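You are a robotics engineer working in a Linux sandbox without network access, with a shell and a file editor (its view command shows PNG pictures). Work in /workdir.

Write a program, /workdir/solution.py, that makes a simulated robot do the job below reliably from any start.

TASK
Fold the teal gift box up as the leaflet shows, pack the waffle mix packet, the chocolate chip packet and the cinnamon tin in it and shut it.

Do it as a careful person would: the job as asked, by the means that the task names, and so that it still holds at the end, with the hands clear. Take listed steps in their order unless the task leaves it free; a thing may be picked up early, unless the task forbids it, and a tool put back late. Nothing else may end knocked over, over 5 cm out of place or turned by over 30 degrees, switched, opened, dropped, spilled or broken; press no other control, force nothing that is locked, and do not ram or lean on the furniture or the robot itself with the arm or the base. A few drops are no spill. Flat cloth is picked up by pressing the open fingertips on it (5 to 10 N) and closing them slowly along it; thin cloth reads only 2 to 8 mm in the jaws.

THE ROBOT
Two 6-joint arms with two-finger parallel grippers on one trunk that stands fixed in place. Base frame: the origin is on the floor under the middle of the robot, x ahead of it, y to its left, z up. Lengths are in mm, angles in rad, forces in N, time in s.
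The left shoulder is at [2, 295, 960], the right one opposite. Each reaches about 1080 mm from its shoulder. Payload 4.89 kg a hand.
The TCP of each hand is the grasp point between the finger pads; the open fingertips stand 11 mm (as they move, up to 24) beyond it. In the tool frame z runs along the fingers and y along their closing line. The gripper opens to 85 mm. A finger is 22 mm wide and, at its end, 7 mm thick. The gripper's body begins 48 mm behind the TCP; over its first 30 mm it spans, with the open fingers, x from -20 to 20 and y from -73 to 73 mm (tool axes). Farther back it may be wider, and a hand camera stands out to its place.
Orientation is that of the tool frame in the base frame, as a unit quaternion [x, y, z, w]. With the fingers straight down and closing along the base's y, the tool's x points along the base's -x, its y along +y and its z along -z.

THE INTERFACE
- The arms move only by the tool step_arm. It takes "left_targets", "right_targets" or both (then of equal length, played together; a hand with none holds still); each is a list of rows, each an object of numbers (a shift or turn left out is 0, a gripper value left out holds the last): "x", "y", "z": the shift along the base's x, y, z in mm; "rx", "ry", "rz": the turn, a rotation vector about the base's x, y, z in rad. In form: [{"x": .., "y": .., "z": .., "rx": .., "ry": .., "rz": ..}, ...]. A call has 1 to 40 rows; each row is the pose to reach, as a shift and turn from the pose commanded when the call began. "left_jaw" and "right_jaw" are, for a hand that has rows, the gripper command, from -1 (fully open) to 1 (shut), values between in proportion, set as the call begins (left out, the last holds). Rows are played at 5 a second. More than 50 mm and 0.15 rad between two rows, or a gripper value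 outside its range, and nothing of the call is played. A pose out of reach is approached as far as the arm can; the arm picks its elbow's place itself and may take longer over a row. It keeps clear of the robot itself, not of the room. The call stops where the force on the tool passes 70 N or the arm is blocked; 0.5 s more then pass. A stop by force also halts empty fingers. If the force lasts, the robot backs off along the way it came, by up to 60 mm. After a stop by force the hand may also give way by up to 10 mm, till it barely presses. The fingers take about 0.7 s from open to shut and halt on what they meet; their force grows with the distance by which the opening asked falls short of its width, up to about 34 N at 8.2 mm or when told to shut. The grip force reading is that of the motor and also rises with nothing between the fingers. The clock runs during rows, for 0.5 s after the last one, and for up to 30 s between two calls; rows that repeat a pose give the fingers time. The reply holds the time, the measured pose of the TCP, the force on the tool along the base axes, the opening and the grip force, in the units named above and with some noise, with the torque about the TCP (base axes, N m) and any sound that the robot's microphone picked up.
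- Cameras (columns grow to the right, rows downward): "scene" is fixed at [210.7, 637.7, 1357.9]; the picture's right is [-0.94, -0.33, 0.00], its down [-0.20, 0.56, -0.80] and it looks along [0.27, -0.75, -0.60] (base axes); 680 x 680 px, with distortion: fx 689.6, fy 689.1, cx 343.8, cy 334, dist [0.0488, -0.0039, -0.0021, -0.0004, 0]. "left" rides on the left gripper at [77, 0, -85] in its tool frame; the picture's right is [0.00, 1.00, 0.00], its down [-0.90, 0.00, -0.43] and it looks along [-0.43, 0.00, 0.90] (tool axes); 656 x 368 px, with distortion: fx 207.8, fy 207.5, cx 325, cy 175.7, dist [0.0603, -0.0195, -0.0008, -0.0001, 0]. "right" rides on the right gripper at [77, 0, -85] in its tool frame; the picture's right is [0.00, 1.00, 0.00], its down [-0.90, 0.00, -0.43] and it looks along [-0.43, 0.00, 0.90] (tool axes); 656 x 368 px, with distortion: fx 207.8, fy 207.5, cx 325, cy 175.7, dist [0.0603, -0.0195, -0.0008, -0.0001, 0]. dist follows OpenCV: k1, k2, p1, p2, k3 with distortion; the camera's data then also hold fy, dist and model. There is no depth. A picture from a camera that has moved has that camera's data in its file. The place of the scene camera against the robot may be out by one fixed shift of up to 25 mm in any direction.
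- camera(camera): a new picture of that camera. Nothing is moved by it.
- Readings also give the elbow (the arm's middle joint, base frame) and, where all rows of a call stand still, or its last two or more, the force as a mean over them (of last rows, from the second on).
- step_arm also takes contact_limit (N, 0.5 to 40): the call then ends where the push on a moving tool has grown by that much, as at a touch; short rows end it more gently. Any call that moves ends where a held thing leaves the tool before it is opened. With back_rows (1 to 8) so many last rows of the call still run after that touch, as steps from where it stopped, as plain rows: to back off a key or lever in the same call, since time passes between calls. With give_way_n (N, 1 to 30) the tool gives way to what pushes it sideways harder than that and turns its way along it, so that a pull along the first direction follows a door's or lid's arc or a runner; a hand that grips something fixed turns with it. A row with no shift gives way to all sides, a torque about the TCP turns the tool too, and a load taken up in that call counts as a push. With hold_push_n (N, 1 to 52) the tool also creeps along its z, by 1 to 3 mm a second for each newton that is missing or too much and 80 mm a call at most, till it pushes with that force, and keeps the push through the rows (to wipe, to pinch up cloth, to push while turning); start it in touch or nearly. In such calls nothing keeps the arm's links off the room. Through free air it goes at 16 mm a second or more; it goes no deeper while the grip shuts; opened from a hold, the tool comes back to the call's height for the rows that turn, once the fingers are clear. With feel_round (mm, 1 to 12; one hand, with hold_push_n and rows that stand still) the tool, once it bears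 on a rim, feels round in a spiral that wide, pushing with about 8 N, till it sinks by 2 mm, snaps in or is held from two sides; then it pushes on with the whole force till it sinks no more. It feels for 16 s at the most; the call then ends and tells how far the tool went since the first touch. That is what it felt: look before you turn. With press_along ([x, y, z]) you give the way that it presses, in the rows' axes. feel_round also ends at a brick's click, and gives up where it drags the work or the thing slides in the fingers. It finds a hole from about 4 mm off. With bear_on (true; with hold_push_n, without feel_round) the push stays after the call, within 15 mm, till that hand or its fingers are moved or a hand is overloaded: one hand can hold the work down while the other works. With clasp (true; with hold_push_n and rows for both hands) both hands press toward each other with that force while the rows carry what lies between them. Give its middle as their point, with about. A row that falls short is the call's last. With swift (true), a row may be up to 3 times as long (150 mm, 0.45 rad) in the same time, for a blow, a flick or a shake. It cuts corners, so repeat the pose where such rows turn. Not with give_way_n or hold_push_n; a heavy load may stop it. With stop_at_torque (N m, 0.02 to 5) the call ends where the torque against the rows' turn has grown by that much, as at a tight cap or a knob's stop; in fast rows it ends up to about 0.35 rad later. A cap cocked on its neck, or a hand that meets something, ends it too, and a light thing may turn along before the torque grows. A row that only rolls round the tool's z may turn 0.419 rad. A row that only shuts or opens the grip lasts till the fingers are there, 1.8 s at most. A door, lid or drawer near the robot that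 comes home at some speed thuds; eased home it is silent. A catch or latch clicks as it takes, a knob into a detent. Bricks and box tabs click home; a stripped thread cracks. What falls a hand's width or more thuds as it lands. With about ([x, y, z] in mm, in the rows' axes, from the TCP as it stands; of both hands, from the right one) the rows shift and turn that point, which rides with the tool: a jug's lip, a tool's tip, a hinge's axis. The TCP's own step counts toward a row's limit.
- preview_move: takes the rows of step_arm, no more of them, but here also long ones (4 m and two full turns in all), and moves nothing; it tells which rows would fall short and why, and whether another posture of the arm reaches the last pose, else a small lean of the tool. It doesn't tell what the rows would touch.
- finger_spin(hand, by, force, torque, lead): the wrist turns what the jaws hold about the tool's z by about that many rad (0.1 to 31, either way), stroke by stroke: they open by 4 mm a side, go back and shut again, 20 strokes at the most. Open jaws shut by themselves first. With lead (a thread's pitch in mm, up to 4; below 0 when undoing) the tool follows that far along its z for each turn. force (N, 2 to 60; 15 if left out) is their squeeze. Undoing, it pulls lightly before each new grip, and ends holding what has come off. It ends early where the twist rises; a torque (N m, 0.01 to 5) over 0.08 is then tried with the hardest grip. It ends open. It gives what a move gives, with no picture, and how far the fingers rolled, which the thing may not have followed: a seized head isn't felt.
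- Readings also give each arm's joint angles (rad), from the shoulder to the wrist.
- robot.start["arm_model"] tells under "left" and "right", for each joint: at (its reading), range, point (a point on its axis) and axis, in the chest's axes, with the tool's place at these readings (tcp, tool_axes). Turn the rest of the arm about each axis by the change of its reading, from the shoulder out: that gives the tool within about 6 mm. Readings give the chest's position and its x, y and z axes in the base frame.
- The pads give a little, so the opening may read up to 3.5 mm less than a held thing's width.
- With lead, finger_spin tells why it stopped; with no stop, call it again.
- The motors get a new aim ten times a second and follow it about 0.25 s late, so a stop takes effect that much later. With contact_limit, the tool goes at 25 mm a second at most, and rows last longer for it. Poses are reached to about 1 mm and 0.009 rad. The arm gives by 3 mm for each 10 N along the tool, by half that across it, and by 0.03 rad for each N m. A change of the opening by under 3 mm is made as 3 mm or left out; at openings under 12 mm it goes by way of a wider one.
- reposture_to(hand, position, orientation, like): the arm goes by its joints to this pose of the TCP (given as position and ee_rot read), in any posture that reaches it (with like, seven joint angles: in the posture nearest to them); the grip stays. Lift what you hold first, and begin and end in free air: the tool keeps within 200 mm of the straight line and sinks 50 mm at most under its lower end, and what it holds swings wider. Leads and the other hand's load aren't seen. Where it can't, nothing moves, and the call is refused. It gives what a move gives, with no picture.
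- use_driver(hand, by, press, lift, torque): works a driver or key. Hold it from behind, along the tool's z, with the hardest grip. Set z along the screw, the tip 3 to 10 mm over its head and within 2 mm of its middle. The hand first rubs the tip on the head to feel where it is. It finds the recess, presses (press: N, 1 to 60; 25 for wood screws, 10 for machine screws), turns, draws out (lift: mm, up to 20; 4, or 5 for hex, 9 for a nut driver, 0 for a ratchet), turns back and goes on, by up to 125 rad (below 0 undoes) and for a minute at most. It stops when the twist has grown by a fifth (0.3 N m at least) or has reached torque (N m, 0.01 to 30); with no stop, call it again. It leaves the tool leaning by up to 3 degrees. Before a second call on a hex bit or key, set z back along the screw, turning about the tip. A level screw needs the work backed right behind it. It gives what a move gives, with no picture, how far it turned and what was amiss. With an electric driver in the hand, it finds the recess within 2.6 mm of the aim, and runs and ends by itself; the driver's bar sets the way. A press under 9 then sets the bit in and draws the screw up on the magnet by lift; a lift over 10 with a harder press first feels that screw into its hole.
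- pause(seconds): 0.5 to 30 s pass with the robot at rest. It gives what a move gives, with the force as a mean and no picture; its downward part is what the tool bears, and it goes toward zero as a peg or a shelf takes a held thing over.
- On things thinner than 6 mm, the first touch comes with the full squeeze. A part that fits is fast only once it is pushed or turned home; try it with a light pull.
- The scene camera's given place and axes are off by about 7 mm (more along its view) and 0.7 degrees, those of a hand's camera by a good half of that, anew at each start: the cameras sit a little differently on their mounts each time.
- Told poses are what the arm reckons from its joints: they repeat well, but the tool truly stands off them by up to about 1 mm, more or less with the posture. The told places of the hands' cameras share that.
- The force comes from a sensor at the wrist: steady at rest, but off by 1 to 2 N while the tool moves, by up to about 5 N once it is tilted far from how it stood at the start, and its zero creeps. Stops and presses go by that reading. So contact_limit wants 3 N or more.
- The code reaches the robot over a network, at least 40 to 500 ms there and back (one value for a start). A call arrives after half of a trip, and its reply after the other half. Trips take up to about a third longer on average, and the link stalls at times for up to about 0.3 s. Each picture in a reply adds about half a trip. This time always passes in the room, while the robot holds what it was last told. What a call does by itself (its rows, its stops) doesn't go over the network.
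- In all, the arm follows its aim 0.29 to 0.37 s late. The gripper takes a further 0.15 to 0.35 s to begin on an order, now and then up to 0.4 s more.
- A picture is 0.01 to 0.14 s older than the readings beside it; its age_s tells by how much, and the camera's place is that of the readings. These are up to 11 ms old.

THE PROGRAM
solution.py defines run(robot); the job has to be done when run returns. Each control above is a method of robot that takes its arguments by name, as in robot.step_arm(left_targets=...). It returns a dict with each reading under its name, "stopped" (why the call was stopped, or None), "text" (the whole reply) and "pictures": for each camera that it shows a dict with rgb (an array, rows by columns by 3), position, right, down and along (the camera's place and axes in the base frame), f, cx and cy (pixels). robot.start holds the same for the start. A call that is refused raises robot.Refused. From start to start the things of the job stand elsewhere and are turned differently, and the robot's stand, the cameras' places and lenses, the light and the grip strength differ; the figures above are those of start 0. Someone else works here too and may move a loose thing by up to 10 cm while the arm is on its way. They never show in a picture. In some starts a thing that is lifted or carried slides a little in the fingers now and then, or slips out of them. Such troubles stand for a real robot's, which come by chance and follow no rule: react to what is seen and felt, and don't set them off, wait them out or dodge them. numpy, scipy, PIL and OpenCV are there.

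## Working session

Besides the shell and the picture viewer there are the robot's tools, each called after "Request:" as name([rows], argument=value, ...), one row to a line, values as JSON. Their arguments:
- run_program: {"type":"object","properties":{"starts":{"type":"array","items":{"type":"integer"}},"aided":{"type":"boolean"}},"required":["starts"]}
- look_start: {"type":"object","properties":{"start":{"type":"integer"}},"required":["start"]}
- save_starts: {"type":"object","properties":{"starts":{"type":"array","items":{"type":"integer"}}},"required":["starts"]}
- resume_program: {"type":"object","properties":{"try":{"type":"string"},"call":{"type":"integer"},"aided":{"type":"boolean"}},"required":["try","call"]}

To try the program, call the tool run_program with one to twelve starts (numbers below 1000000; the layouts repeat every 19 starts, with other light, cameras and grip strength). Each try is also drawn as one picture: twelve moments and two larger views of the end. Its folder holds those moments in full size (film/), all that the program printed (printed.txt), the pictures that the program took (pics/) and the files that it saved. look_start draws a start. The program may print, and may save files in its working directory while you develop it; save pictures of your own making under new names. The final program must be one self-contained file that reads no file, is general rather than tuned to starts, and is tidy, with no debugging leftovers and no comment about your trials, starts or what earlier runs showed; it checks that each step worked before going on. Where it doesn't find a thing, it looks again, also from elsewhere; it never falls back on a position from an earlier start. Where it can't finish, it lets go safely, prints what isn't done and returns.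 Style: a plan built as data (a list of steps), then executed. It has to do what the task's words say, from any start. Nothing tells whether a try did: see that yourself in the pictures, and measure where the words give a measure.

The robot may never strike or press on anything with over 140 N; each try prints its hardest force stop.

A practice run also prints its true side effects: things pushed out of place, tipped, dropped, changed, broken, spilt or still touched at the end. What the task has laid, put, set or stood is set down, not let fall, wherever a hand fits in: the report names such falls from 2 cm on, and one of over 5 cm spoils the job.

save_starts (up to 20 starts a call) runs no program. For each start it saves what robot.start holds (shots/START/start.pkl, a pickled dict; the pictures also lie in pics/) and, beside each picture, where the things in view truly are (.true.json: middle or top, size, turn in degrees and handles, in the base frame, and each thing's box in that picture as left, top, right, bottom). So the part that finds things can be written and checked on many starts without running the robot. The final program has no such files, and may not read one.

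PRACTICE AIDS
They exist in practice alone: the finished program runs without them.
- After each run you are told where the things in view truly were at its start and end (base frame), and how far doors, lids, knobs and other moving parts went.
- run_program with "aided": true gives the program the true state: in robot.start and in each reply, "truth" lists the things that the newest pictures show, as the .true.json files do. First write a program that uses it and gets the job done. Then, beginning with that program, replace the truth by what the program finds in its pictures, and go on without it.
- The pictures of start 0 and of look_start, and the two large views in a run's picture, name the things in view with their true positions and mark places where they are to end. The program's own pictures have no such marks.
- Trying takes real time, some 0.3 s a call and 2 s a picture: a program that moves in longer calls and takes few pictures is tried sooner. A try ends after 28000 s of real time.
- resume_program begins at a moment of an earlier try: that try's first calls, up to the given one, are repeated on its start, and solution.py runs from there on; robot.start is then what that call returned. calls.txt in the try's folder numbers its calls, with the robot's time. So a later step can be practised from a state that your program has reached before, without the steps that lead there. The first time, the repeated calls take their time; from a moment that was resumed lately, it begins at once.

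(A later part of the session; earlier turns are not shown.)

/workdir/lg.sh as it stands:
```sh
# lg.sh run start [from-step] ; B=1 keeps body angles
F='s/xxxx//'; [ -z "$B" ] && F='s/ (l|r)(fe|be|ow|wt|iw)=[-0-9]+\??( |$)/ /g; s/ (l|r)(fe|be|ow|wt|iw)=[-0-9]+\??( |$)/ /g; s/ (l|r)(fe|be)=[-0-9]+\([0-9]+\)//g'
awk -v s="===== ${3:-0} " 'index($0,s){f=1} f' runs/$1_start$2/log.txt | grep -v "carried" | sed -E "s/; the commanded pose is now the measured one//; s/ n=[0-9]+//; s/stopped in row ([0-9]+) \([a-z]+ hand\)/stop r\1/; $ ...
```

Request:
run_program(starts=[95,96,97,99,100,101,103,111,113], aided=true)

```text
start 95: the program ran to its end; ended at 895 s after 491 calls; force stops 0; side effects: none; picture: runs/061_start95/film.png
truly, at the start (base frame, mm): teal gift box middle [413.0, -146.0, 741.0], turned -75.0 degrees; waffle mix packet middle [510.0, 244.0, 749.0], turned -50.0 degrees; teal gift box inside top [416.0, -145.0, 742.0], turned -75.0 degrees; chocolate chip packet middle [576.0, -267.0, 750.0], turned -40.0 degrees; cinnamon tin middle [707.0, -268.0, 748.0], turned 135.0 degrees; teal gift box left lid wing middle [549.0, 0.0, 741.0], turned to 0.0 degrees (shut 90.0, open 0.0); teal gift box left back ear middle [463.0, -15.0, 741.0], turned to 0.0 degrees (shut 90.0, open 0.0); gift box leaflet middle [799.0, 3.0, 873.0], turned -89.0 degrees; teal gift box lid middle [575.0, -101.0, 741.0], turned to 0.0 degrees (shut 90.0, open 0.0); teal gift box tuck flap middle [653.0, -79.0, 741.0], turned to -0.0 degrees (shut 90.0, open 0.0); teal gift box right inner wall middle [461.0, -322.0, 741.0], turned to -0.0 degrees (shut 90.0, open 0.0); teal gift box right back ear middle [523.0, -233.0, 741.0], turned to -0.0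 degrees (shut 90.0, open 0.0); teal gift box right wall top middle [453.0, -292.0, 741.0], turned to -0.0 degrees (shut 90.0, open 0.0); teal gift box right lid wing middle [605.0, -201.0, 741.0], turned to 0.0 degrees (shut 90.0, open 0.0); teal gift box back wall middle [495.0, -123.0, 741.0], turned to -0.0 degrees (shut 90.0, open 0.0); teal gift box left wall top middle [372.0, 0.0, 741.0], turned to 0.0 degrees (shut 90.0, open 0.0)
truly, at the end (base frame, mm): teal gift box left wall top middle [489.0, 86.0, 799.0], turned to 88.0 degrees (shut 90.0, open 0.0); teal gift box right wall top middle [494.0, -91.0, 799.0], turned to 85.6 degrees (shut 90.0, open 0.0); teal gift box left lid wing middle [489.0, 79.0, 775.0], turned to 93.6 degrees (shut 90.0, open 0.0); teal gift box right lid wing middle [493.0, -85.0, 775.0], turned to 90.7 degrees (shut 90.0, open 0.0); teal gift box left outer wall middle [489.0, 88.0, 770.0], turned to 89.6 degrees (shut 90.0, open 0.0); teal gift box left inner wall middle [489.0, 84.0, 771.0], turned to 92.0 degrees (shut 90.0, open 0.0); teal gift box right outer wall middle [494.0, -93.0, 770.0], turned to 89.5 degrees (shut 90.0, open 0.0); teal gift box right inner wall middle [494.0, -88.0, 771.0], turned to 93.7 degrees (shut 90.0, open 0.0); teal gift box lid middle [492.0, -2.0, 797.0], turned to 91.1 degrees (shut 90.0, open 0.0); teal gift box back wall middle [547.0, -1.0, 770.0], turned to 91.0 degrees (shut 90.0, open 0.0); teal gift box front wall middle [435.0, -4.0, 770.0], turned to 89.4 degrees (shut 90.0, open 0.0); teal gift box tuck flap middle [437.0, -4.0, 769.0], turned to 88.4 degrees (shut 90.0, open 0.0); sausage patty middle [497.0, 341.0, 753.0], turned -87.0 degrees; tomato slice middle [580.0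, 341.0, 752.0], turned -87.0 degrees; cheese square middle [414.0, 341.0, 751.0], turned -87.0 degrees; gift box leaflet middle [799.0, 3.0, 873.0], turned -89.0 degrees
truly, parts that move: teal gift box left lid wing turns from 90 (shut) to 0 (open) degrees: 0 at the start, 0 to 165.4 on the way, 93.6 at the end; teal gift box left back ear turns from 90 (shut) to 0 (open) degrees: 0 at the start, -17.3 to 162.5 on the way, 89.5 at the end; teal gift box lid turns from 90 (shut) to 0 (open) degrees: 0 at the start, -30.1 to 91.1 on the way, 91.1 at the end; teal gift box tuck flap turns from 90 (shut) to 0 (open) degrees: -0 at the start, -7.5 to 109.2 on the way, 88.4 at the end; teal gift box right inner wall turns from 90 (shut) to 0 (open) degrees: -0 at the start, -0 to 111.8 on the way, 93.7 at the end; teal gift box right back ear turns from 90 (shut) to 0 (open) degrees: -0 at the start, -4.4 to 163 on the way, 89.5 at the end; teal gift box right wall top turns from 90 (shut) to 0 (open) degrees: -0 at the start, -0 to 88 on the way, 85.6 at the end; teal gift box right lid wing turns from 90 (shut) to 0 (open) degrees: 0 at the start, 0 to 159.7 on the way, 90.7 at the end

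start 96: the program ran to its end; ended at 893 s after 468 calls; force stops 0; side effects: none; picture: runs/061_start96/film.png
truly, at the start (base frame, mm): teal gift box middle [461.0, -181.0, 741.0], turned -68.0 degrees; waffle mix packet middle [547.0, 191.0, 749.0], turned -27.0 degrees; teal gift box inside top [464.0, -180.0, 742.0], turned -68.0 degrees; chocolate chip packet middle [724.0, -202.0, 748.0], turned -91.0 degrees; cinnamon tin middle [635.0, -240.0, 750.0], turned -151.0 degrees; teal gift box left lid wing middle [579.0, -20.0, 741.0], turned to 0.0 degrees (shut 90.0, open 0.0); tomato slice middle [630.0, 291.0, 752.0], turned -87.0 degrees; sausage patty middle [547.0, 291.0, 753.0], turned -87.0 degrees; teal gift box left back ear middle [495.0, -45.0, 741.0], turned to 0.0 degrees (shut 90.0, open 0.0); teal gift box right inner wall middle [530.0, -350.0, 741.0], turned to 0.0 degrees (shut 90.0, open 0.0); cheese square middle [464.0, 291.0, 751.0], turned -87.0 degrees; gift box leaflet middle [864.0, -31.0, 873.0], turned -88.0 degrees; teal gift box right wall top middle [518.0, -321.0, 741.0], turned to 0.0 degrees (shut 90.0, open 0.0); filling platter middle [506.0, 332.0, 743.0], turned -90.0 degrees; teal gift box tuck flap middle [691.0, -86.0, 741.0], turned to -0.0 degrees (shut 90.0, open 0.0); tomato slice middle [630.0, 374.0, 752.0], turned -98.0 degrees
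truly, at the end (base frame, mm): teal gift box left wall top middle [486.0, 82.0, 799.0], turned to 88.2 degrees (shut 90.0, open 0.0); teal gift box right wall top middle [487.0, -96.0, 799.0], turned to 85.5 degrees (shut 90.0, open 0.0); teal gift box left lid wing middle [485.0, 75.0, 775.0], turned to 91.3 degrees (shut 90.0, open 0.0); teal gift box right lid wing middle [486.0, -89.0, 775.0], turned to 91.8 degrees (shut 90.0, open 0.0); teal gift box left outer wall middle [486.0, 84.0, 770.0], turned to 89.6 degrees (shut 90.0, open 0.0); teal gift box left inner wall middle [486.0, 79.0, 771.0], turned to 91.8 degrees (shut 90.0, open 0.0); teal gift box right outer wall middle [487.0, -98.0, 770.0], turned to 89.5 degrees (shut 90.0, open 0.0); teal gift box right inner wall middle [487.0, -93.0, 771.0], turned to 93.8 degrees (shut 90.0, open 0.0); teal gift box lid middle [487.0, -7.0, 797.0], turned to 91.0 degrees (shut 90.0, open 0.0); teal gift box back wall middle [542.0, -7.0, 770.0], turned to 91.1 degrees (shut 90.0, open 0.0); teal gift box front wall middle [430.0, -7.0, 770.0], turned to 89.3 degrees (shut 90.0, open 0.0); teal gift box tuck flap middle [432.0, -7.0, 769.0], turned to 88.5 degrees (shut 90.0, open 0.0); cheese square middle [464.0, 291.0, 751.0], turned -87.0 degrees; sausage patty middle [547.0, 291.0, 753.0], turned -87.0 degrees; egg round middle [381.0, 291.0, 753.0], turned -87.0 degrees; tomato slice middle [630.0, 291.0, 752.0], turned -87.0 degrees
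truly, parts that move: teal gift box left lid wing turns from 90 (shut) to 0 (open) degrees: 0 at the start, -0.1 to 162 on the way, 91.3 at the end; teal gift box left back ear turns from 90 (shut) to 0 (open) degrees: 0 at the start, -23.7 to 161.2 on the way, 89.5 at the end; teal gift box right inner wall turns from 90 (shut) to 0 (open) degrees: 0 at the start, 0 to 113.2 on the way, 93.8 at the end; teal gift box right wall top turns from 90 (shut) to 0 (open) degrees: 0 at the start, 0 to 88.1 on the way, 85.5 at the end; teal gift box tuck flap turns from 90 (shut) to 0 (open) degrees: -0 at the start, -6.1 to 109.7 on the way, 88.5 at the end; teal gift box lid turns from 90 (shut) to 0 (open) degrees: 0 at the start, -35.9 to 91 on the way, 91 at the end; teal gift box left wall top turns from 90 (shut) to 0 (open) degrees: 0 at the start, -0.3 to 103.9 on the way, 88.2 at the end; teal gift box left outer wall turns from 90 (shut) to 0 (open) degrees: -0 at the start, -6.9 to 90.5 on the way, 89.6 at the end

start 97: the program ran to its end; ended at 993 s after 487 calls; force stops 0; side effects: none; picture: runs/061_start97/film.png
truly, at the start (base frame, mm): teal gift box middle [397.0, -23.0, 741.0], turned -86.0 degrees; waffle mix packet middle [560.0, 249.0, 749.0], turned -160.0 degrees; teal gift box inside top [401.0, -23.0, 742.0], turned -86.0 degrees; chocolate chip packet middle [558.0, -232.0, 748.0], turned -42.0 degrees; cinnamon tin middle [704.0, -275.0, 748.0], turned -114.0 degrees; teal gift box left lid wing middle [559.0, 92.0, 741.0], turned to 0.0 degrees (shut 90.0, open 0.0); gift box leaflet middle [801.0, 7.0, 873.0], turned -96.0 degrees; teal gift box tuck flap middle [646.0, -6.0, 741.0], turned to -0.0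 degrees (shut 90.0, open 0.0); teal gift box left back ear middle [472.0, 95.0, 741.0], turned to 0.0 degrees (shut 90.0, open 0.0); tomato slice middle [580.0, 340.0, 752.0], turned -87.0 degrees; teal gift box lid middle [565.0, -12.0, 741.0], turned to -0.0 degrees (shut 90.0, open 0.0); sausage patty middle [498.0, 341.0, 753.0], turned -87.0 degrees; teal gift box back wall middle [481.0, -17.0, 741.0], turned to -0.0 degrees (shut 90.0, open 0.0); teal gift box left wall top middle [386.0, 128.0, 741.0], turned to 0.0 degrees (shut 90.0, open 0.0); teal gift box left inner wall middle [384.0, 158.0, 741.0], turned to 0.0 degrees (shut 90.0, open 0.0); teal gift box left outer wall middle [388.0, 96.0, 741.0], turned to -0.0 degrees (shut 90.0, open 0.0)
truly, at the end (base frame, mm): teal gift box left wall top middle [449.0, 93.0, 799.0], turned to 87.8 degrees (shut 90.0, open 0.0); teal gift box right wall top middle [481.0, -81.0, 799.0], turned to 85.7 degrees (shut 90.0, open 0.0); teal gift box left lid wing middle [449.0, 86.0, 775.0], turned to 92.0 degrees (shut 90.0, open 0.0); teal gift box right lid wing middle [479.0, -74.0, 775.0], turned to 91.8 degrees (shut 90.0, open 0.0); teal gift box left outer wall middle [448.0, 96.0, 770.0], turned to 89.6 degrees (shut 90.0, open 0.0); teal gift box left inner wall middle [449.0, 91.0, 771.0], turned to 92.0 degrees (shut 90.0, open 0.0); teal gift box right outer wall middle [482.0, -83.0, 770.0], turned to 89.5 degrees (shut 90.0, open 0.0); teal gift box right inner wall middle [481.0, -78.0, 771.0], turned to 93.6 degrees (shut 90.0, open 0.0); teal gift box lid middle [465.0, 6.0, 797.0], turned to 91.0 degrees (shut 90.0, open 0.0); teal gift box back wall middle [520.0, 16.0, 770.0], turned to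 91.2 degrees (shut 90.0, open 0.0); teal gift box front wall middle [410.0, -4.0, 770.0], turned to 89.3 degrees (shut 90.0, open 0.0); teal gift box tuck flap middle [412.0, -4.0, 769.0], turned to 88.6 degrees (shut 90.0, open 0.0); sausage patty middle [498.0, 341.0, 753.0], turned -87.0 degrees; cheese square middle [414.0, 340.0, 751.0], turned -87.0 degrees; egg round middle [331.0, 340.0, 753.0], turned -87.0 degrees; tomato slice middle [580.0, 340.0, 752.0], turned -87.0 degrees
truly, parts that move: teal gift box left lid wing turns from 90 (shut) to 0 (open) degrees: 0 at the start, -0.3 to 161.1 on the way, 92 at the end; teal gift box tuck flap turns from 90 (shut) to 0 (open) degrees: -0 at the start, -8.2 to 109 on the way, 88.6 at the end; teal gift box left back ear turns from 90 (shut) to 0 (open) degrees: 0 at the start, -18.9 to 163.2 on the way, 89.5 at the end; teal gift box lid turns from 90 (shut) to 0 (open) degrees: -0 at the start, -32.8 to 91 on the way, 91 at the end; teal gift box back wall turns from 90 (shut) to 0 (open) degrees: -0 at the start, -0 to 109.9 on the way, 91.2 at the end; teal gift box left wall top turns from 90 (shut) to 0 (open) degrees: 0 at the start, -0.3 to 101.7 on the way, 87.8 at the end; teal gift box left inner wall turns from 90 (shut) to 0 (open) degrees: 0 at the start, -0.1 to 104.2 on the way, 92 at the end; teal gift box left outer wall turns from 90 (shut) to 0 (open) degrees: -0 at the start, -6.9 to 90.5 on the way, 89.6 at the end
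shut the lid: something keeps the lid from going down

start 99: the program ran to its end; ended at 900 s after 488 calls; force stops 0; side effects: none; picture: runs/061_start99/film.png
truly, at the start (base frame, mm): teal gift box middle [449.0, 68.0, 741.0], turned -122.0 degrees; waffle mix packet middle [591.0, 287.0, 749.0], turned 94.0 degrees; teal gift box inside top [452.0, 66.0, 742.0], turned -122.0 degrees; chocolate chip packet middle [536.0, -203.0, 748.0], turned 94.0 degrees; cinnamon tin middle [659.0, -189.0, 748.0], turned -32.0 degrees; tomato slice middle [630.0, 390.0, 752.0], turned -87.0 degrees; tomato slice middle [630.0, 473.0, 752.0], turned -98.0 degrees; sausage patty middle [548.0, 391.0, 753.0], turned -87.0 degrees; sausage patty middle [548.0, 474.0, 753.0], turned -98.0 degrees; filling platter middle [506.0, 432.0, 743.0], turned -90.0 degrees; cheese square middle [464.0, 390.0, 751.0], turned -87.0 degrees; teal gift box left inner wall middle [544.0, 223.0, 741.0], turned to 0.0 degrees (shut 90.0, open 0.0); cheese square middle [464.0, 473.0, 751.0], turned -98.0 degrees; slider leaflet middle [847.0, 622.0, 873.0], turned -90.0 degrees; teal gift box left wall top middle [528.0, 197.0, 741.0], turned to 0.0 degrees (shut 90.0, open 0.0); teal gift box left outer wall middle [511.0, 170.0, 741.0], turned to -0.0 degrees (shut 90.0, open 0.0)
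truly, at the end (base frame, mm): teal gift box middle [489.0, 0.0, 741.0], turned -93.0 degrees; teal gift box left wall top middle [494.0, 89.0, 799.0], turned to 88.2 degrees (shut 90.0, open 0.0); teal gift box right wall top middle [484.0, -89.0, 799.0], turned to 85.5 degrees (shut 90.0, open 0.0); teal gift box left lid wing middle [493.0, 82.0, 775.0], turned to 91.1 degrees (shut 90.0, open 0.0); teal gift box right lid wing middle [484.0, -81.0, 775.0], turned to 93.4 degrees (shut 90.0, open 0.0); teal gift box left outer wall middle [495.0, 91.0, 770.0], turned to 89.6 degrees (shut 90.0, open 0.0); teal gift box left inner wall middle [494.0, 86.0, 771.0], turned to 91.8 degrees (shut 90.0, open 0.0); teal gift box right outer wall middle [484.0, -91.0, 770.0], turned to 89.6 degrees (shut 90.0, open 0.0); teal gift box right inner wall middle [485.0, -86.0, 771.0], turned to 93.7 degrees (shut 90.0, open 0.0); teal gift box lid middle [489.0, 0.0, 797.0], turned to 91.0 degrees (shut 90.0, open 0.0); teal gift box back wall middle [545.0, -3.0, 770.0], turned to 91.1 degrees (shut 90.0, open 0.0); teal gift box front wall middle [433.0, 3.0, 770.0], turned to 89.3 degrees (shut 90.0, open 0.0); sausage patty middle [548.0, 391.0, 753.0], turned -87.0 degrees; cheese square middle [464.0, 390.0, 751.0], turned -87.0 degrees; tomato slice middle [630.0, 390.0, 752.0], turned -87.0 degrees; egg round middle [381.0, 390.0, 753.0], turned -87.0 degrees
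truly, parts that move: teal gift box left inner wall turns from 90 (shut) to 0 (open) degrees: 0 at the start, 0 to 105.5 on the way, 91.8 at the end; teal gift box left wall top turns from 90 (shut) to 0 (open) degrees: 0 at the start, -0.3 to 103.9 on the way, 88.2 at the end; teal gift box left outer wall turns from 90 (shut) to 0 (open) degrees: -0 at the start, -8.7 to 90.5 on the way, 89.6 at the end; teal gift box back wall turns from 90 (shut) to 0 (open) degrees: -0 at the start, -0 to 112.1 on the way, 91.1 at the end; teal gift box right back ear turns from 90 (shut) to 0 (open) degrees: 0 at the start, -8 to 165.1 on the way, 89.5 at the end; teal gift box right outer wall turns from 90 (shut) to 0 (open) degrees: -0 at the start, -0 to 90.4 on the way, 89.6 at the end; teal gift box right lid wing turns from 90 (shut) to 0 (open) degrees: 0 at the start, -0.4 to 164 on the way, 93.4 at the end; teal gift box lid turns from 90 (shut) to 0 (open) degrees: -0 at the start, -37.7 to 91 on the way, 91 at the end
pack the chocolate chip packet: the chocolate chip packet is not in the fingers

start 100: the program ran to its end; ended at 839 s after 429 calls; force stops 0; side effects: none; picture: runs/061_start100/film.png
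truly, at the start (base frame, mm): teal gift box middle [428.0, 49.0, 741.0], turned -105.0 degrees; waffle mix packet middle [653.0, 227.0, 749.0], turned 54.0 degrees; teal gift box inside top [431.0, 48.0, 742.0], turned -105.0 degrees; chocolate chip packet middle [585.0, -194.0, 748.0], turned -66.0 degrees; cinnamon tin middle [761.0, -188.0, 748.0], turned 133.0 degrees; teal gift box left back ear middle [537.0, 137.0, 741.0], turned to 0.0 degrees (shut 90.0, open 0.0); teal gift box left wall top middle [467.0, 196.0, 741.0], turned to 0.0 degrees (shut 90.0, open 0.0); teal gift box left outer wall middle [459.0, 165.0, 741.0], turned to -0.0 degrees (shut 90.0, open 0.0); teal gift box left inner wall middle [475.0, 225.0, 741.0], turned to 0.0 degrees (shut 90.0, open 0.0); teal gift box left lid wing middle [619.0, 106.0, 741.0], turned to 0.0 degrees (shut 90.0, open 0.0); teal gift box back wall middle [510.0, 27.0, 741.0], turned to -0.0 degrees (shut 90.0, open 0.0); teal gift box left front ear middle [376.0, 180.0, 741.0], turned to -0.0 degrees (shut 90.0, open 0.0); teal gift box lid middle [591.0, 6.0, 741.0], turned to -0.0 degrees (shut 90.0, open 0.0); sausage patty middle [548.0, 391.0, 753.0], turned -87.0 degrees; teal gift box right lid wing middle [565.0, -95.0, 741.0], turned to 0.0 degrees (shut 90.0, open 0.0); cheese square middle [464.0, 390.0, 751.0], turned -87.0 degrees
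truly, at the end (base frame, mm): teal gift box middle [466.0, 12.0, 741.0], turned -95.0 degrees; waffle mix packet middle [653.0, 227.0, 749.0], turned 54.0 degrees; teal gift box inside top [470.0, 11.0, 742.0], turned -95.0 degrees; chocolate chip packet middle [599.0, -211.0, 748.0], turned 180.0 degrees; cinnamon tin middle [761.0, -188.0, 748.0], turned 133.0 degrees; teal gift box tuck flap middle [549.0, 4.0, 933.0], turned to -0.1 degrees (shut 90.0, open 0.0); teal gift box right lid wing middle [527.0, -99.0, 855.0], turned to 0.0 degrees (shut 90.0, open 0.0); teal gift box left lid wing middle [546.0, 109.0, 854.0], turned to -0.4 degrees (shut 90.0, open 0.0); teal gift box lid middle [536.0, 5.0, 853.0], turned to -3.4 degrees (shut 90.0, open 0.0); teal gift box right back ear middle [492.0, -81.0, 771.0], turned to 86.0 degrees (shut 90.0, open 0.0); teal gift box right front ear middle [420.0, -75.0, 773.0], turned to 85.0 degrees (shut 90.0, open 0.0); teal gift box left front ear middle [436.0, 105.0, 773.0], turned to 85.0 degrees (shut 90.0, open 0.0); teal gift box left back ear middle [508.0, 99.0, 771.0], turned to 84.2 degrees (shut 90.0, open 0.0); teal gift box left inner wall middle [482.0, 193.0, 741.0], turned to 0.2 degrees (shut 90.0, open 0.0); teal gift box left wall top middle [479.0, 162.0, 741.0], turned to -0.2 degrees (shut 90.0, open 0.0); teal gift box right outer wall middle [455.0, -108.0, 741.0], turned to 0.1 degrees (shut 90.0, open 0.0)
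truly, parts that move: teal gift box left back ear turns from 90 (shut) to 0 (open) degrees: 0 at the start, -20.9 to 163.8 on the way, 84.2 at the end; teal gift box left wall top turns from 90 (shut) to 0 (open) degrees: 0 at the start, -0.3 to 4.2 on the way, -0.2 at the end; teal gift box left outer wall turns from 90 (shut) to 0 (open) degrees: -0 at the start, -10.1 to 6.2 on the way, 0 at the end; teal gift box left inner wall turns from 90 (shut) to 0 (open) degrees: 0 at the start, -0.1 to 6 on the way, 0.2 at the end; teal gift box left lid wing turns from 90 (shut) to 0 (open) degrees: 0 at the start, -0.4 to 1 on the way, -0.4 at the end; teal gift box back wall turns from 90 (shut) to 0 (open) degrees: -0 at the start, -0 to 113.4 on the way, 84.3 at the end; teal gift box left front ear turns from 90 (shut) to 0 (open) degrees: -0 at the start, -18 to 162.7 on the way, 85 at the end; teal gift box lid turns from 90 (shut) to 0 (open) degrees: -0 at the start, -39.2 to 49.7 on the way, -3.4 at the end
fold and lock the right wall: the check afterwards failed
fold and lock the right wall: the check afterwards failed
fold and lock the right wall: the check afterwards failed
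fold and lock the right wall: the check afterwards failed
Not done: fold and lock the right wall; fold and lock the left wall; pack the waffle mix packet; pack the chocolate chip packet; pack the cinnamon tin; fold the left wing; fold the right wing; fold the tuck flap; shut the lid; take the hands away

start 101: the program ran to its end; ended at 860 s after 462 calls; force stops 0; side effects: none; picture: runs/061_start101/film.png
truly, at the start (base frame, mm): teal gift box middle [395.0, -176.0, 741.0], turned -90.0 degrees; waffle mix packet middle [533.0, 128.0, 749.0], turned 156.0 degrees; teal gift box inside top [399.0, -176.0, 742.0], turned -90.0 degrees; chocolate chip packet middle [508.0, -382.0, 748.0], turned 142.0 degrees; cinnamon tin middle [699.0, -372.0, 748.0], turned 18.0 degrees; teal gift box right inner wall middle [395.0, -358.0, 741.0], turned to 0.0 degrees (shut 90.0, open 0.0); teal gift box right wall top middle [395.0, -328.0, 741.0], turned to 0.0 degrees (shut 90.0, open 0.0); teal gift box right back ear middle [478.0, -290.0, 741.0], turned to 0.0 degrees (shut 90.0, open 0.0); teal gift box right outer wall middle [395.0, -296.0, 741.0], turned to -0.0 degrees (shut 90.0, open 0.0); teal gift box right lid wing middle [565.0, -281.0, 741.0], turned to 0.0 degrees (shut 90.0, open 0.0); teal gift box left lid wing middle [566.0, -73.0, 741.0], turned to 0.0 degrees (shut 90.0, open 0.0); teal gift box right front ear middle [311.0, -289.0, 741.0], turned to -0.0 degrees (shut 90.0, open 0.0); teal gift box left back ear middle [479.0, -63.0, 741.0], turned to 0.0 degrees (shut 90.0, open 0.0); gift box leaflet middle [770.0, -116.0, 873.0], turned -89.0 degrees; teal gift box left inner wall middle [396.0, 6.0, 741.0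], turned to 0.0 degrees (shut 90.0, open 0.0); teal gift box left wall top middle [396.0, -25.0, 741.0], turned to 0.0 degrees (shut 90.0, open 0.0)
truly, at the end (base frame, mm): teal gift box left wall top middle [474.0, 29.0, 799.0], turned to 88.6 degrees (shut 90.0, open 0.0); teal gift box right wall top middle [476.0, -148.0, 799.0], turned to 85.7 degrees (shut 90.0, open 0.0); teal gift box left lid wing middle [474.0, 22.0, 775.0], turned to 92.2 degrees (shut 90.0, open 0.0); teal gift box right lid wing middle [476.0, -142.0, 775.0], turned to 91.2 degrees (shut 90.0, open 0.0); teal gift box left outer wall middle [474.0, 31.0, 770.0], turned to 89.6 degrees (shut 90.0, open 0.0); teal gift box left inner wall middle [474.0, 27.0, 771.0], turned to 91.4 degrees (shut 90.0, open 0.0); teal gift box right outer wall middle [476.0, -151.0, 770.0], turned to 89.5 degrees (shut 90.0, open 0.0); teal gift box right inner wall middle [476.0, -146.0, 771.0], turned to 93.6 degrees (shut 90.0, open 0.0); teal gift box lid middle [475.0, -60.0, 797.0], turned to 91.1 degrees (shut 90.0, open 0.0); teal gift box back wall middle [531.0, -59.0, 770.0], turned to 91.0 degrees (shut 90.0, open 0.0); teal gift box front wall middle [419.0, -60.0, 770.0], turned to 89.3 degrees (shut 90.0, open 0.0); sausage patty middle [447.0, 241.0, 753.0], turned -87.0 degrees; tomato slice middle [530.0, 241.0, 752.0], turned -87.0 degrees; cheese square middle [364.0, 241.0, 751.0], turned -87.0 degrees; gift box leaflet middle [770.0, -116.0, 873.0], turned -89.0 degrees; filling platter middle [406.0, 282.0, 743.0], turned -90.0 degrees
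truly, parts that move: teal gift box right inner wall turns from 90 (shut) to 0 (open) degrees: 0 at the start, 0 to 111.9 on the way, 93.6 at the end; teal gift box right wall top turns from 90 (shut) to 0 (open) degrees: 0 at the start, 0 to 88.1 on the way, 85.7 at the end; teal gift box right back ear turns from 90 (shut) to 0 (open) degrees: 0 at the start, -7.8 to 164 on the way, 89.5 at the end; teal gift box right outer wall turns from 90 (shut) to 0 (open) degrees: -0 at the start, -0 to 90.5 on the way, 89.5 at the end; teal gift box right lid wing turns from 90 (shut) to 0 (open) degrees: 0 at the start, 0 to 160.6 on the way, 91.2 at the end; teal gift box left lid wing turns from 90 (shut) to 0 (open) degrees: 0 at the start, -0.9 to 162.2 on the way, 92.2 at the end; teal gift box right front ear turns from 90 (shut) to 0 (open) degrees: -0 at the start, -14.6 to 164.5 on the way, 89.6 at the end; teal gift box left back ear turns from 90 (shut) to 0 (open) degrees: 0 at the start, -22.4 to 163.1 on the way, 89.5 at the end
clear the work space: a finger met the waffle mix packet

start 103: the program ran to its end; ended at 841 s after 449 calls; force stops 0; side effects: none; picture: runs/061_start103/film.png
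truly, at the start (base frame, mm): teal gift box middle [405.0, 39.0, 741.0], turned -86.0 degrees; waffle mix packet middle [589.0, 263.0, 749.0], turned -18.0 degrees; teal gift box inside top [409.0, 39.0, 742.0], turned -86.0 degrees; chocolate chip packet middle [505.0, -200.0, 748.0], turned -164.0 degrees; cinnamon tin middle [644.0, -166.0, 748.0], turned -155.0 degrees; teal gift box left lid wing middle [567.0, 156.0, 741.0], turned to 0.0 degrees (shut 90.0, open 0.0); teal gift box left back ear middle [479.0, 158.0, 741.0], turned to 0.0 degrees (shut 90.0, open 0.0); teal gift box lid middle [573.0, 52.0, 741.0], turned to -0.0 degrees (shut 90.0, open 0.0); teal gift box back wall middle [490.0, 46.0, 741.0], turned to -0.0 degrees (shut 90.0, open 0.0); teal gift box left outer wall middle [396.0, 158.0, 741.0], turned to -0.0 degrees (shut 90.0, open 0.0); teal gift box left wall top middle [393.0, 190.0, 741.0], turned to 0.0 degrees (shut 90.0, open 0.0); teal gift box left inner wall middle [391.0, 220.0, 741.0], turned to 0.0 degrees (shut 90.0, open 0.0); teal gift box tuck flap middle [654.0, 58.0, 741.0], turned to -0.0 degrees (shut 90.0, open 0.0); sausage patty middle [498.0, 391.0, 753.0], turned -87.0 degrees; tomato slice middle [580.0, 390.0, 752.0], turned -87.0 degrees; teal gift box left front ear middle [313.0, 145.0, 741.0], turned to -0.0 degrees (shut 90.0, open 0.0)
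truly, at the end (base frame, mm): teal gift box left wall top middle [484.0, 90.0, 799.0], turned to 88.0 degrees (shut 90.0, open 0.0); teal gift box right wall top middle [491.0, -88.0, 799.0], turned to 85.5 degrees (shut 90.0, open 0.0); teal gift box left lid wing middle [484.0, 84.0, 775.0], turned to 90.0 degrees (shut 90.0, open 0.0); teal gift box right lid wing middle [490.0, -81.0, 775.0], turned to 91.2 degrees (shut 90.0, open 0.0); teal gift box left outer wall middle [484.0, 92.0, 770.0], turned to 89.6 degrees (shut 90.0, open 0.0); teal gift box left inner wall middle [484.0, 87.0, 771.0], turned to 92.0 degrees (shut 90.0, open 0.0); teal gift box right outer wall middle [491.0, -90.0, 770.0], turned to 89.5 degrees (shut 90.0, open 0.0); teal gift box right inner wall middle [491.0, -85.0, 771.0], turned to 93.8 degrees (shut 90.0, open 0.0); teal gift box lid middle [488.0, 1.0, 797.0], turned to 91.2 degrees (shut 90.0, open 0.0); teal gift box back wall middle [543.0, 3.0, 770.0], turned to 90.9 degrees (shut 90.0, open 0.0); teal gift box front wall middle [431.0, -1.0, 770.0], turned to 89.4 degrees (shut 90.0, open 0.0); teal gift box tuck flap middle [433.0, -1.0, 769.0], turned to 88.3 degrees (shut 90.0, open 0.0); sausage patty middle [498.0, 391.0, 753.0], turned -87.0 degrees; cheese square middle [414.0, 390.0, 751.0], turned -87.0 degrees; tomato slice middle [580.0, 390.0, 752.0], turned -87.0 degrees; gift box leaflet middle [827.0, 50.0, 873.0], turned -91.0 degrees
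truly, parts that move: teal gift box left lid wing turns from 90 (shut) to 0 (open) degrees: 0 at the start, -0.4 to 158.4 on the way, 90 at the end; teal gift box left back ear turns from 90 (shut) to 0 (open) degrees: 0 at the start, -27.5 to 162.4 on the way, 89.5 at the end; teal gift box lid turns from 90 (shut) to 0 (open) degrees: -0 at the start, -39.1 to 91.2 on the way, 91.2 at the end; teal gift box back wall turns from 90 (shut) to 0 (open) degrees: -0 at the start, -0 to 112.9 on the way, 90.9 at the end; teal gift box left outer wall turns from 90 (shut) to 0 (open) degrees: -0 at the start, -8.3 to 90.5 on the way, 89.6 at the end; teal gift box left wall top turns from 90 (shut) to 0 (open) degrees: 0 at the start, -0.3 to 103.5 on the way, 88 at the end; teal gift box left inner wall turns from 90 (shut) to 0 (open) degrees: 0 at the start, 0 to 97.2 on the way, 92 at the end; teal gift box tuck flap turns from 90 (shut) to 0 (open) degrees: -0 at the start, -4.6 to 108.6 on the way, 88.3 at the end

start 111: the program ran to its end; ended at 911 s after 467 calls; force stops 0; side effects: none; picture: runs/061_start111/film.png
truly, at the start (base frame, mm): teal gift box middle [546.0, -121.0, 741.0], turned 14.0 degrees; waffle mix packet middle [723.0, 136.0, 749.0], turned -90.0 degrees; teal gift box inside top [545.0, -117.0, 742.0], turned 14.0 degrees; chocolate chip packet middle [613.0, -313.0, 748.0], turned -74.0 degrees; cinnamon tin middle [684.0, -276.0, 748.0], turned -31.0 degrees; teal gift box right lid wing middle [605.0, 70.0, 741.0], turned to 0.0 degrees (shut 90.0, open 0.0); teal gift box right back ear middle [635.0, -12.0, 741.0], turned to 0.0 degrees (shut 90.0, open 0.0); teal gift box lid middle [504.0,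 43.0, 741.0], turned to -0.0 degrees (shut 90.0, open 0.0); teal gift box tuck flap middle [484.0, 121.0, 741.0], turned to -0.0 degrees (shut 90.0, open 0.0); teal gift box left front ear middle [457.0, -230.0, 741.0], turned to -0.0 degrees (shut 90.0, open 0.0); teal gift box back wall middle [525.0, -39.0, 741.0], turned to -0.0 degrees (shut 90.0, open 0.0); teal gift box front wall middle [567.0, -203.0, 741.0], turned to 0.0 degrees (shut 90.0, open 0.0); tomato slice middle [630.0, 290.0, 752.0], turned -87.0 degrees; teal gift box right outer wall middle [662.0, -91.0, 741.0], turned to -0.0 degrees (shut 90.0, open 0.0); sausage patty middle [548.0, 291.0, 753.0], turned -87.0 degrees; teal gift box right wall top middle [693.0, -83.0, 741.0], turned to 0.0 degrees (shut 90.0, open 0.0)
truly, at the end (base frame, mm): teal gift box middle [481.0, -12.0, 741.0], turned -92.0 degrees; teal gift box left wall top middle [484.0, 77.0, 799.0], turned to 87.9 degrees (shut 90.0, open 0.0); teal gift box right wall top middle [478.0, -101.0, 799.0], turned to 86.9 degrees (shut 90.0, open 0.0); teal gift box left lid wing middle [483.0, 69.0, 775.0], turned to 92.3 degrees (shut 90.0, open 0.0); teal gift box right lid wing middle [477.0, -94.0, 775.0], turned to 91.2 degrees (shut 90.0, open 0.0); teal gift box left outer wall middle [484.0, 79.0, 770.0], turned to 89.6 degrees (shut 90.0, open 0.0); teal gift box left inner wall middle [484.0, 74.0, 771.0], turned to 92.0 degrees (shut 90.0, open 0.0); teal gift box right outer wall middle [478.0, -103.0, 770.0], turned to 89.5 degrees (shut 90.0, open 0.0); teal gift box right inner wall middle [478.0, -98.0, 771.0], turned to 92.3 degrees (shut 90.0, open 0.0); teal gift box lid middle [481.0, -12.0, 797.0],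 turned to 91.3 degrees (shut 90.0, open 0.0); teal gift box back wall middle [536.0, -14.0, 770.0], turned to 90.9 degrees (shut 90.0, open 0.0); teal gift box front wall middle [424.0, -10.0, 770.0], turned to 89.3 degrees (shut 90.0, open 0.0); teal gift box tuck flap middle [426.0, -10.0, 769.0], turned to 88.3 degrees (shut 90.0, open 0.0); cheese square middle [464.0, 290.0, 751.0], turned -87.0 degrees; sausage patty middle [548.0, 291.0, 753.0], turned -87.0 degrees; egg round middle [381.0, 290.0, 753.0], turned -87.0 degrees
truly, parts that move: teal gift box right lid wing turns from 90 (shut) to 0 (open) degrees: 0 at the start, -0.6 to 160.5 on the way, 91.2 at the end; teal gift box right back ear turns from 90 (shut) to 0 (open) degrees: 0 at the start, -10.3 to 164.3 on the way, 89.5 at the end; teal gift box lid turns from 90 (shut) to 0 (open) degrees: -0 at the start, -39.3 to 91.3 on the way, 91.3 at the end; teal gift box tuck flap turns from 90 (shut) to 0 (open) degrees: -0 at the start, -4.6 to 108.5 on the way, 88.3 at the end; teal gift box left front ear turns from 90 (shut) to 0 (open) degrees: -0 at the start, -12.3 to 163.5 on the way, 89.5 at the end; teal gift box back wall turns from 90 (shut) to 0 (open) degrees: -0 at the start, -0.6 to 91.9 on the way, 90.9 at the end; teal gift box front wall turns from 90 (shut) to 0 (open) degrees: 0 at the start, 0 to 144.5 on the way, 89.3 at the end; teal gift box right outer wall turns from 90 (shut) to 0 (open) degrees: -0 at the start, -0 to 90.5 on the way, 89.5 at the end

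start 113: the program ran to its end; ended at 1007 s after 477 calls; force stops 0; side effects: none; picture: runs/061_start113/film.png
truly, at the start (base frame, mm): teal gift box middle [509.0, -94.0, 741.0], turned -128.0 degrees; waffle mix packet middle [658.0, 280.0, 749.0], turned -154.0 degrees; teal gift box inside top [512.0, -96.0, 742.0], turned -128.0 degrees; chocolate chip packet middle [710.0, -125.0, 750.0], turned -103.0 degrees; cinnamon tin middle [616.0, -247.0, 750.0], turned 129.0 degrees; teal gift box right lid wing middle [578.0, -281.0, 741.0], turned to 0.0 degrees (shut 90.0, open 0.0); teal gift box right back ear middle [504.0, -234.0, 741.0], turned to 0.0 degrees (shut 90.0, open 0.0); teal gift box left front ear middle [514.0, 47.0, 741.0], turned to -0.0 degrees (shut 90.0, open 0.0); teal gift box left inner wall middle [622.0, 49.0, 741.0], turned to 0.0 degrees (shut 90.0, open 0.0); teal gift box left wall top middle [603.0, 25.0, 741.0], turned to 0.0 degrees (shut 90.0, open 0.0); teal gift box left outer wall middle [583.0, 0.0, 741.0], turned to 0.0 degrees (shut 90.0, open 0.0); teal gift box lid middle [641.0, -199.0, 741.0], turned to -0.0 degrees (shut 90.0, open 0.0); teal gift box tuck flap middle [704.0, -249.0, 741.0], turned to 0.0 degrees (shut 90.0, open 0.0); teal gift box right inner wall middle [396.0, -236.0, 741.0], turned to -0.0 degrees (shut 90.0, open 0.0); teal gift box right wall top middle [415.0, -212.0, 741.0], turned to -0.0 degrees (shut 90.0, open 0.0); teal gift box right outer wall middle [434.0, -188.0, 741.0], turned to -0.0 degrees (shut 90.0, open 0.0)
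truly, at the end (base frame, mm): teal gift box left wall top middle [484.0, 90.0, 799.0], turned to 87.3 degrees (shut 90.0, open 0.0); teal gift box right wall top middle [479.0, -87.0, 799.0], turned to 85.7 degrees (shut 90.0, open 0.0); teal gift box left lid wing middle [483.0, 83.0, 775.0], turned to 94.1 degrees (shut 90.0, open 0.0); teal gift box right lid wing middle [479.0, -80.0, 775.0], turned to 92.1 degrees (shut 90.0, open 0.0); teal gift box left outer wall middle [484.0, 93.0, 770.0], turned to 89.6 degrees (shut 90.0, open 0.0); teal gift box left inner wall middle [484.0, 88.0, 771.0], turned to 92.7 degrees (shut 90.0, open 0.0); teal gift box right outer wall middle [479.0, -89.0, 770.0], turned to 89.5 degrees (shut 90.0, open 0.0); teal gift box right inner wall middle [479.0, -84.0, 771.0], turned to 93.5 degrees (shut 90.0, open 0.0); teal gift box lid middle [482.0, 2.0, 797.0], turned to 91.0 degrees (shut 90.0, open 0.0); teal gift box back wall middle [537.0, 0.0, 770.0], turned to 91.1 degrees (shut 90.0, open 0.0); teal gift box front wall middle [425.0, 3.0, 770.0], turned to 89.3 degrees (shut 90.0, open 0.0); cheese square middle [464.0, 390.0, 751.0], turned -87.0 degrees; sausage patty middle [548.0, 391.0, 753.0], turned -87.0 degrees; egg round middle [381.0, 390.0, 753.0], turned -87.0 degrees; tomato slice middle [630.0, 390.0, 752.0], turned -87.0 degrees; filling platter middle [506.0, 432.0, 743.0], turned -90.0 degrees
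truly, parts that move: teal gift box right lid wing turns from 90 (shut) to 0 (open) degrees: 0 at the start, 0 to 161.4 on the way, 92.1 at the end; teal gift box right back ear turns from 90 (shut) to 0 (open) degrees: 0 at the start, -7.1 to 164 on the way, 89.5 at the end; teal gift box left front ear turns from 90 (shut) to 0 (open) degrees: -0 at the start, -12 to 164.2 on the way, 89.5 at the end; teal gift box left inner wall turns from 90 (shut) to 0 (open) degrees: 0 at the start, 0 to 101.9 on the way, 92.7 at the end; teal gift box left wall top turns from 90 (shut) to 0 (open) degrees: 0 at the start, -0.3 to 103.8 on the way, 87.3 at the end; teal gift box left outer wall turns from 90 (shut) to 0 (open) degrees: 0 at the start, -6.8 to 90.5 on the way, 89.6 at the end; teal gift box lid turns from 90 (shut) to 0 (open) degrees: -0 at the start, -33.4 to 91 on the way, 91 at the end; teal gift box tuck flap turns from 90 (shut) to 0 (open) degrees: 0 at the start, -6.8 to 108.6 on the way, 88.5 at the end
```

```bash
cd /workdir
B=1 W=220 sh lg.sh 061 100 9 | head -50; echo; W=220 sh lg.sh 061 97 17
```

```text
[180] ===== 9 fold the right front ear in t 394 real 712
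[187] LOOK right [476.8 1.8 0.7] err [ 0.8 -1.2 -0.3] 0.98 fw=84 bw=77 lfe=86 lbe=87 rfe=87 rbe=87
[188] ===== 10 fold and lock the right wall t 411 real 752
[202] LOOK left right [478.7 0.2 0.4] err [ 0.7 0.2 -0.6] 0.81 fw=78? bw=76? lfe=86 lbe=87 rfe=86 rbe=87 row=41(1)
[205] pinched front wall 2.1 35.7 [1. 0.4 0.6]
[214] ears pressed [ 0.4 88. 48.6]
[242] home 0 [29.7 88.6 8.5] [ 4.3 1.4 51.1]
[250] LOOK right [477. -0.5 0.1] err [ 0. -0.5 0.1] 0.93 fw=78 bw=84 lid=-4? lfe=86 lbe=87 rfe=86? rbe=87? row=8? rwt=36? riw=72?
[250] TROUBLE the check afterwards failed require:22
[251] # left stop r2: the held thing left the tool [ 0.6 196.3 32.7] F [-0.3 -0.7 -0.3]
[256] LOOK left right [477.4 2.5 0.1] err [ 0.4 -0.5 0.1] 0.94 fw=78? bw=84? lid=-4 lfe=86 lbe=86 rfe=86 rbe=87 row=-8(0) rwt=36(0) riw=72?
[257] ===== 10 fold and lock the right wall t 538 real 969
[259] LOOK left right [477.4 2.6 0.1] err [ 0.4 -0.4 0.1] 0.94 fw=78? bw=84? lid=-4 lfe=86 lbe=86 rfe=86 rbe=87 row=-8(0) rwt=36(0) riw=72?
[262] pinched front wall 2.1 35.9 [0.7 0.2 0.7]
[271] ears pressed [ 0.3 88. 48.4]
[300] home 0 [28.4 88.1 8.9] [ 0.3 5.8 51.5]
[308] LOOK right [470.6 3.2 -2.2] err [ 0.6 -0.8 -0.2] 0.92 fw=78 bw=84 lid=-5? lfe=86 lbe=86 rfe=85? rbe=87? row=8? rwt=36? riw=72?
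[308] TROUBLE the check afterwards failed require:22
[309] # left stop r2: the held thing left the tool [ -1.3 195.3 32.7] F [-0.4 -0.9 0.2]
[315] LOOK left right [470.7 6.4 -2.4] err [ 0.7 -0.6 -0.4] 0.90 fw=78? bw=83? lid=-4 lfe=86 lbe=86 rfe=85 rbe=87 row=8(0) rwt=36(0) riw=72?
[316] ===== 10 fold and lock the right wall t 640 real 1128
[318] LOOK left right [470.8 6.4 -2.4] err [ 0.8 -0.6 -0.4] 0.90 fw=78? bw=83? lid=-4 lfe=86 lbe=86 rfe=85 rbe=87 row=8(0) rwt=36(0) riw=72?
[321] pinched front wall 2.1 35.7 [ 0.6 -0. 0.3]
[330] ears pressed [ 0.1 88.5 48.6]
[359] home 0 [28.6 88.3 9. ] [ 1.2 4.9 50.7]
[367] LOOK right [467.5 6. -4.1] err [ 0.5 -1. -0.1] 0.92 fw=78 bw=85 lid=-5? lfe=86 lbe=85 rfe=85? rbe=87? row=8? rwt=36? riw=72?
[367] TROUBLE the check afterwards failed require:22
[368] # left stop r2: the held thing left the tool [ -2.3 195.9 32.4] F [-0.2 -1. 0.1]
[374] LOOK left right [468.3 9.1 -4.1] err [ 1.3 0.1 -0.1] 0.90 fw=78? bw=84? lid=-4 lfe=86 lbe=85 rfe=85 rbe=87 row=6(0) rwt=37(0) riw=73?
[375] ===== 10 fold and lock the right wall t 742 real 1291
[377] LOOK left right [468.3 9.2 -4.1] err [ 1.3 0.2 -0.1] 0.90 fw=78? bw=84? lid=-4 lfe=86 lbe=85 rfe=85 rbe=86 row=7(0) rwt=37(0) riw=73?
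[380] pinched front wall 2.1 35.4 [ 0.6 -0.1 0.6]
[389] ears pressed [ 0.4 88.7 48.1]
[418] home 0 [28. 88.7 9. ] [ 1.8 5.3 51.2]
[426] LOOK right [465.7 8.6 -5.4] err [ 0.7 -1.4 -0.4] 0.92 fw=78 bw=85 lid=-5? lfe=86 lbe=85 rfe=85? rbe=87? row=8? rwt=36? riw=72?
[426] TROUBLE the check afterwards failed require:22
[427] # left stop r2: the held thing left the tool [ -1.9 196.6 33.6] F [-0.2 -1. 0.2]

[422] ===== 17 fold the tuck flap t 882 real 1454
[428] pinched lid 2.0 23.4 [-0.3 0.1 0.2]
[435] LOOK left [482.5 -0.9 -1.4] err [-0.5 -0.9 -0.4] 0.99 fw=90 bw=89 lid=-2 tf=55 lwt=88 llw=90 row=87(90) rlw=90(94)
[436] ===== 18 shut the lid t 909 real 1531
[443] peek (54, 109, 32) [0.5 0.9 0.4] lid=54 tf=105 [-2.6 -0.7 4.7]
[446] peek (70, 109, 32) [0.5 0.9 0.4] lid=68 tf=108 [-2.1 -0.4 1.9]
[449] peek (76, 105, 24) [0.5 0.9 0.4] lid=72 tf=105 [-1.9 -1.5 4.1]
[452] peek (83, 98, 12) [0.5 0.9 0.4] lid=78 tf=99 [-0.6 -0.6 4.5]
[453] # left stop r3: the held thing left the tool [-37.4 30.6 64.1] F [ 0.9 -0.4 1.7]
[454] # left stop r4: the held thing left the tool [-61.6 30.5 66.3] F [ 0.6 -0.6 1.1]
[457] peek slid [-17.5 6.9 12.4] lid=78 tf=99 [1.3 0.6 6. ]
[458] pressed [-30.5 30.6 71.4] [-0.9 0.2 3.7]
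[459] TROUBLE something keeps the lid from going down shut_lid:1937 > require:22
[467] LOOK left right [466.2 6.5 10.2] err [ 1.2 0.5 -0.8] 0.82 fw=89 bw=92 lid=79 tf=60(99) lwt=88 llw=90 rwt=87 rlw=90(94)
[468] ===== 18 shut the lid t 961 real 1672
[476] peek slid [-1.2 -0.5 0.8] lid=86 tf=94 [-0.1 -0.2 1.3]
[477] pressed [-35.3 29.4 56.5] [-0.7 -0.2 4.2]
[480] LOOK left [465. 4.9 10.7] err [-0. -1.1 -0.3] 0.99 fw=90 bw=91 lid=90 tf=90 liw=92? llw=90 rwt=87 rlw=90
[481] ===== 19 take the hands away t 984 real 1730
[482] # right stop r3: the held thing left the tool [-11.1 93.6 130. ] F [ 0.4 -0.9 -1.4]
[486] LOOK left right [464.9 5.9 10.8] 0.99 fw=90 bw=91 lid=90 tf=90 lwt=88 llw=90 rwt=87 rlw=90
[487] ===== 20 None t 991 real 1740
```

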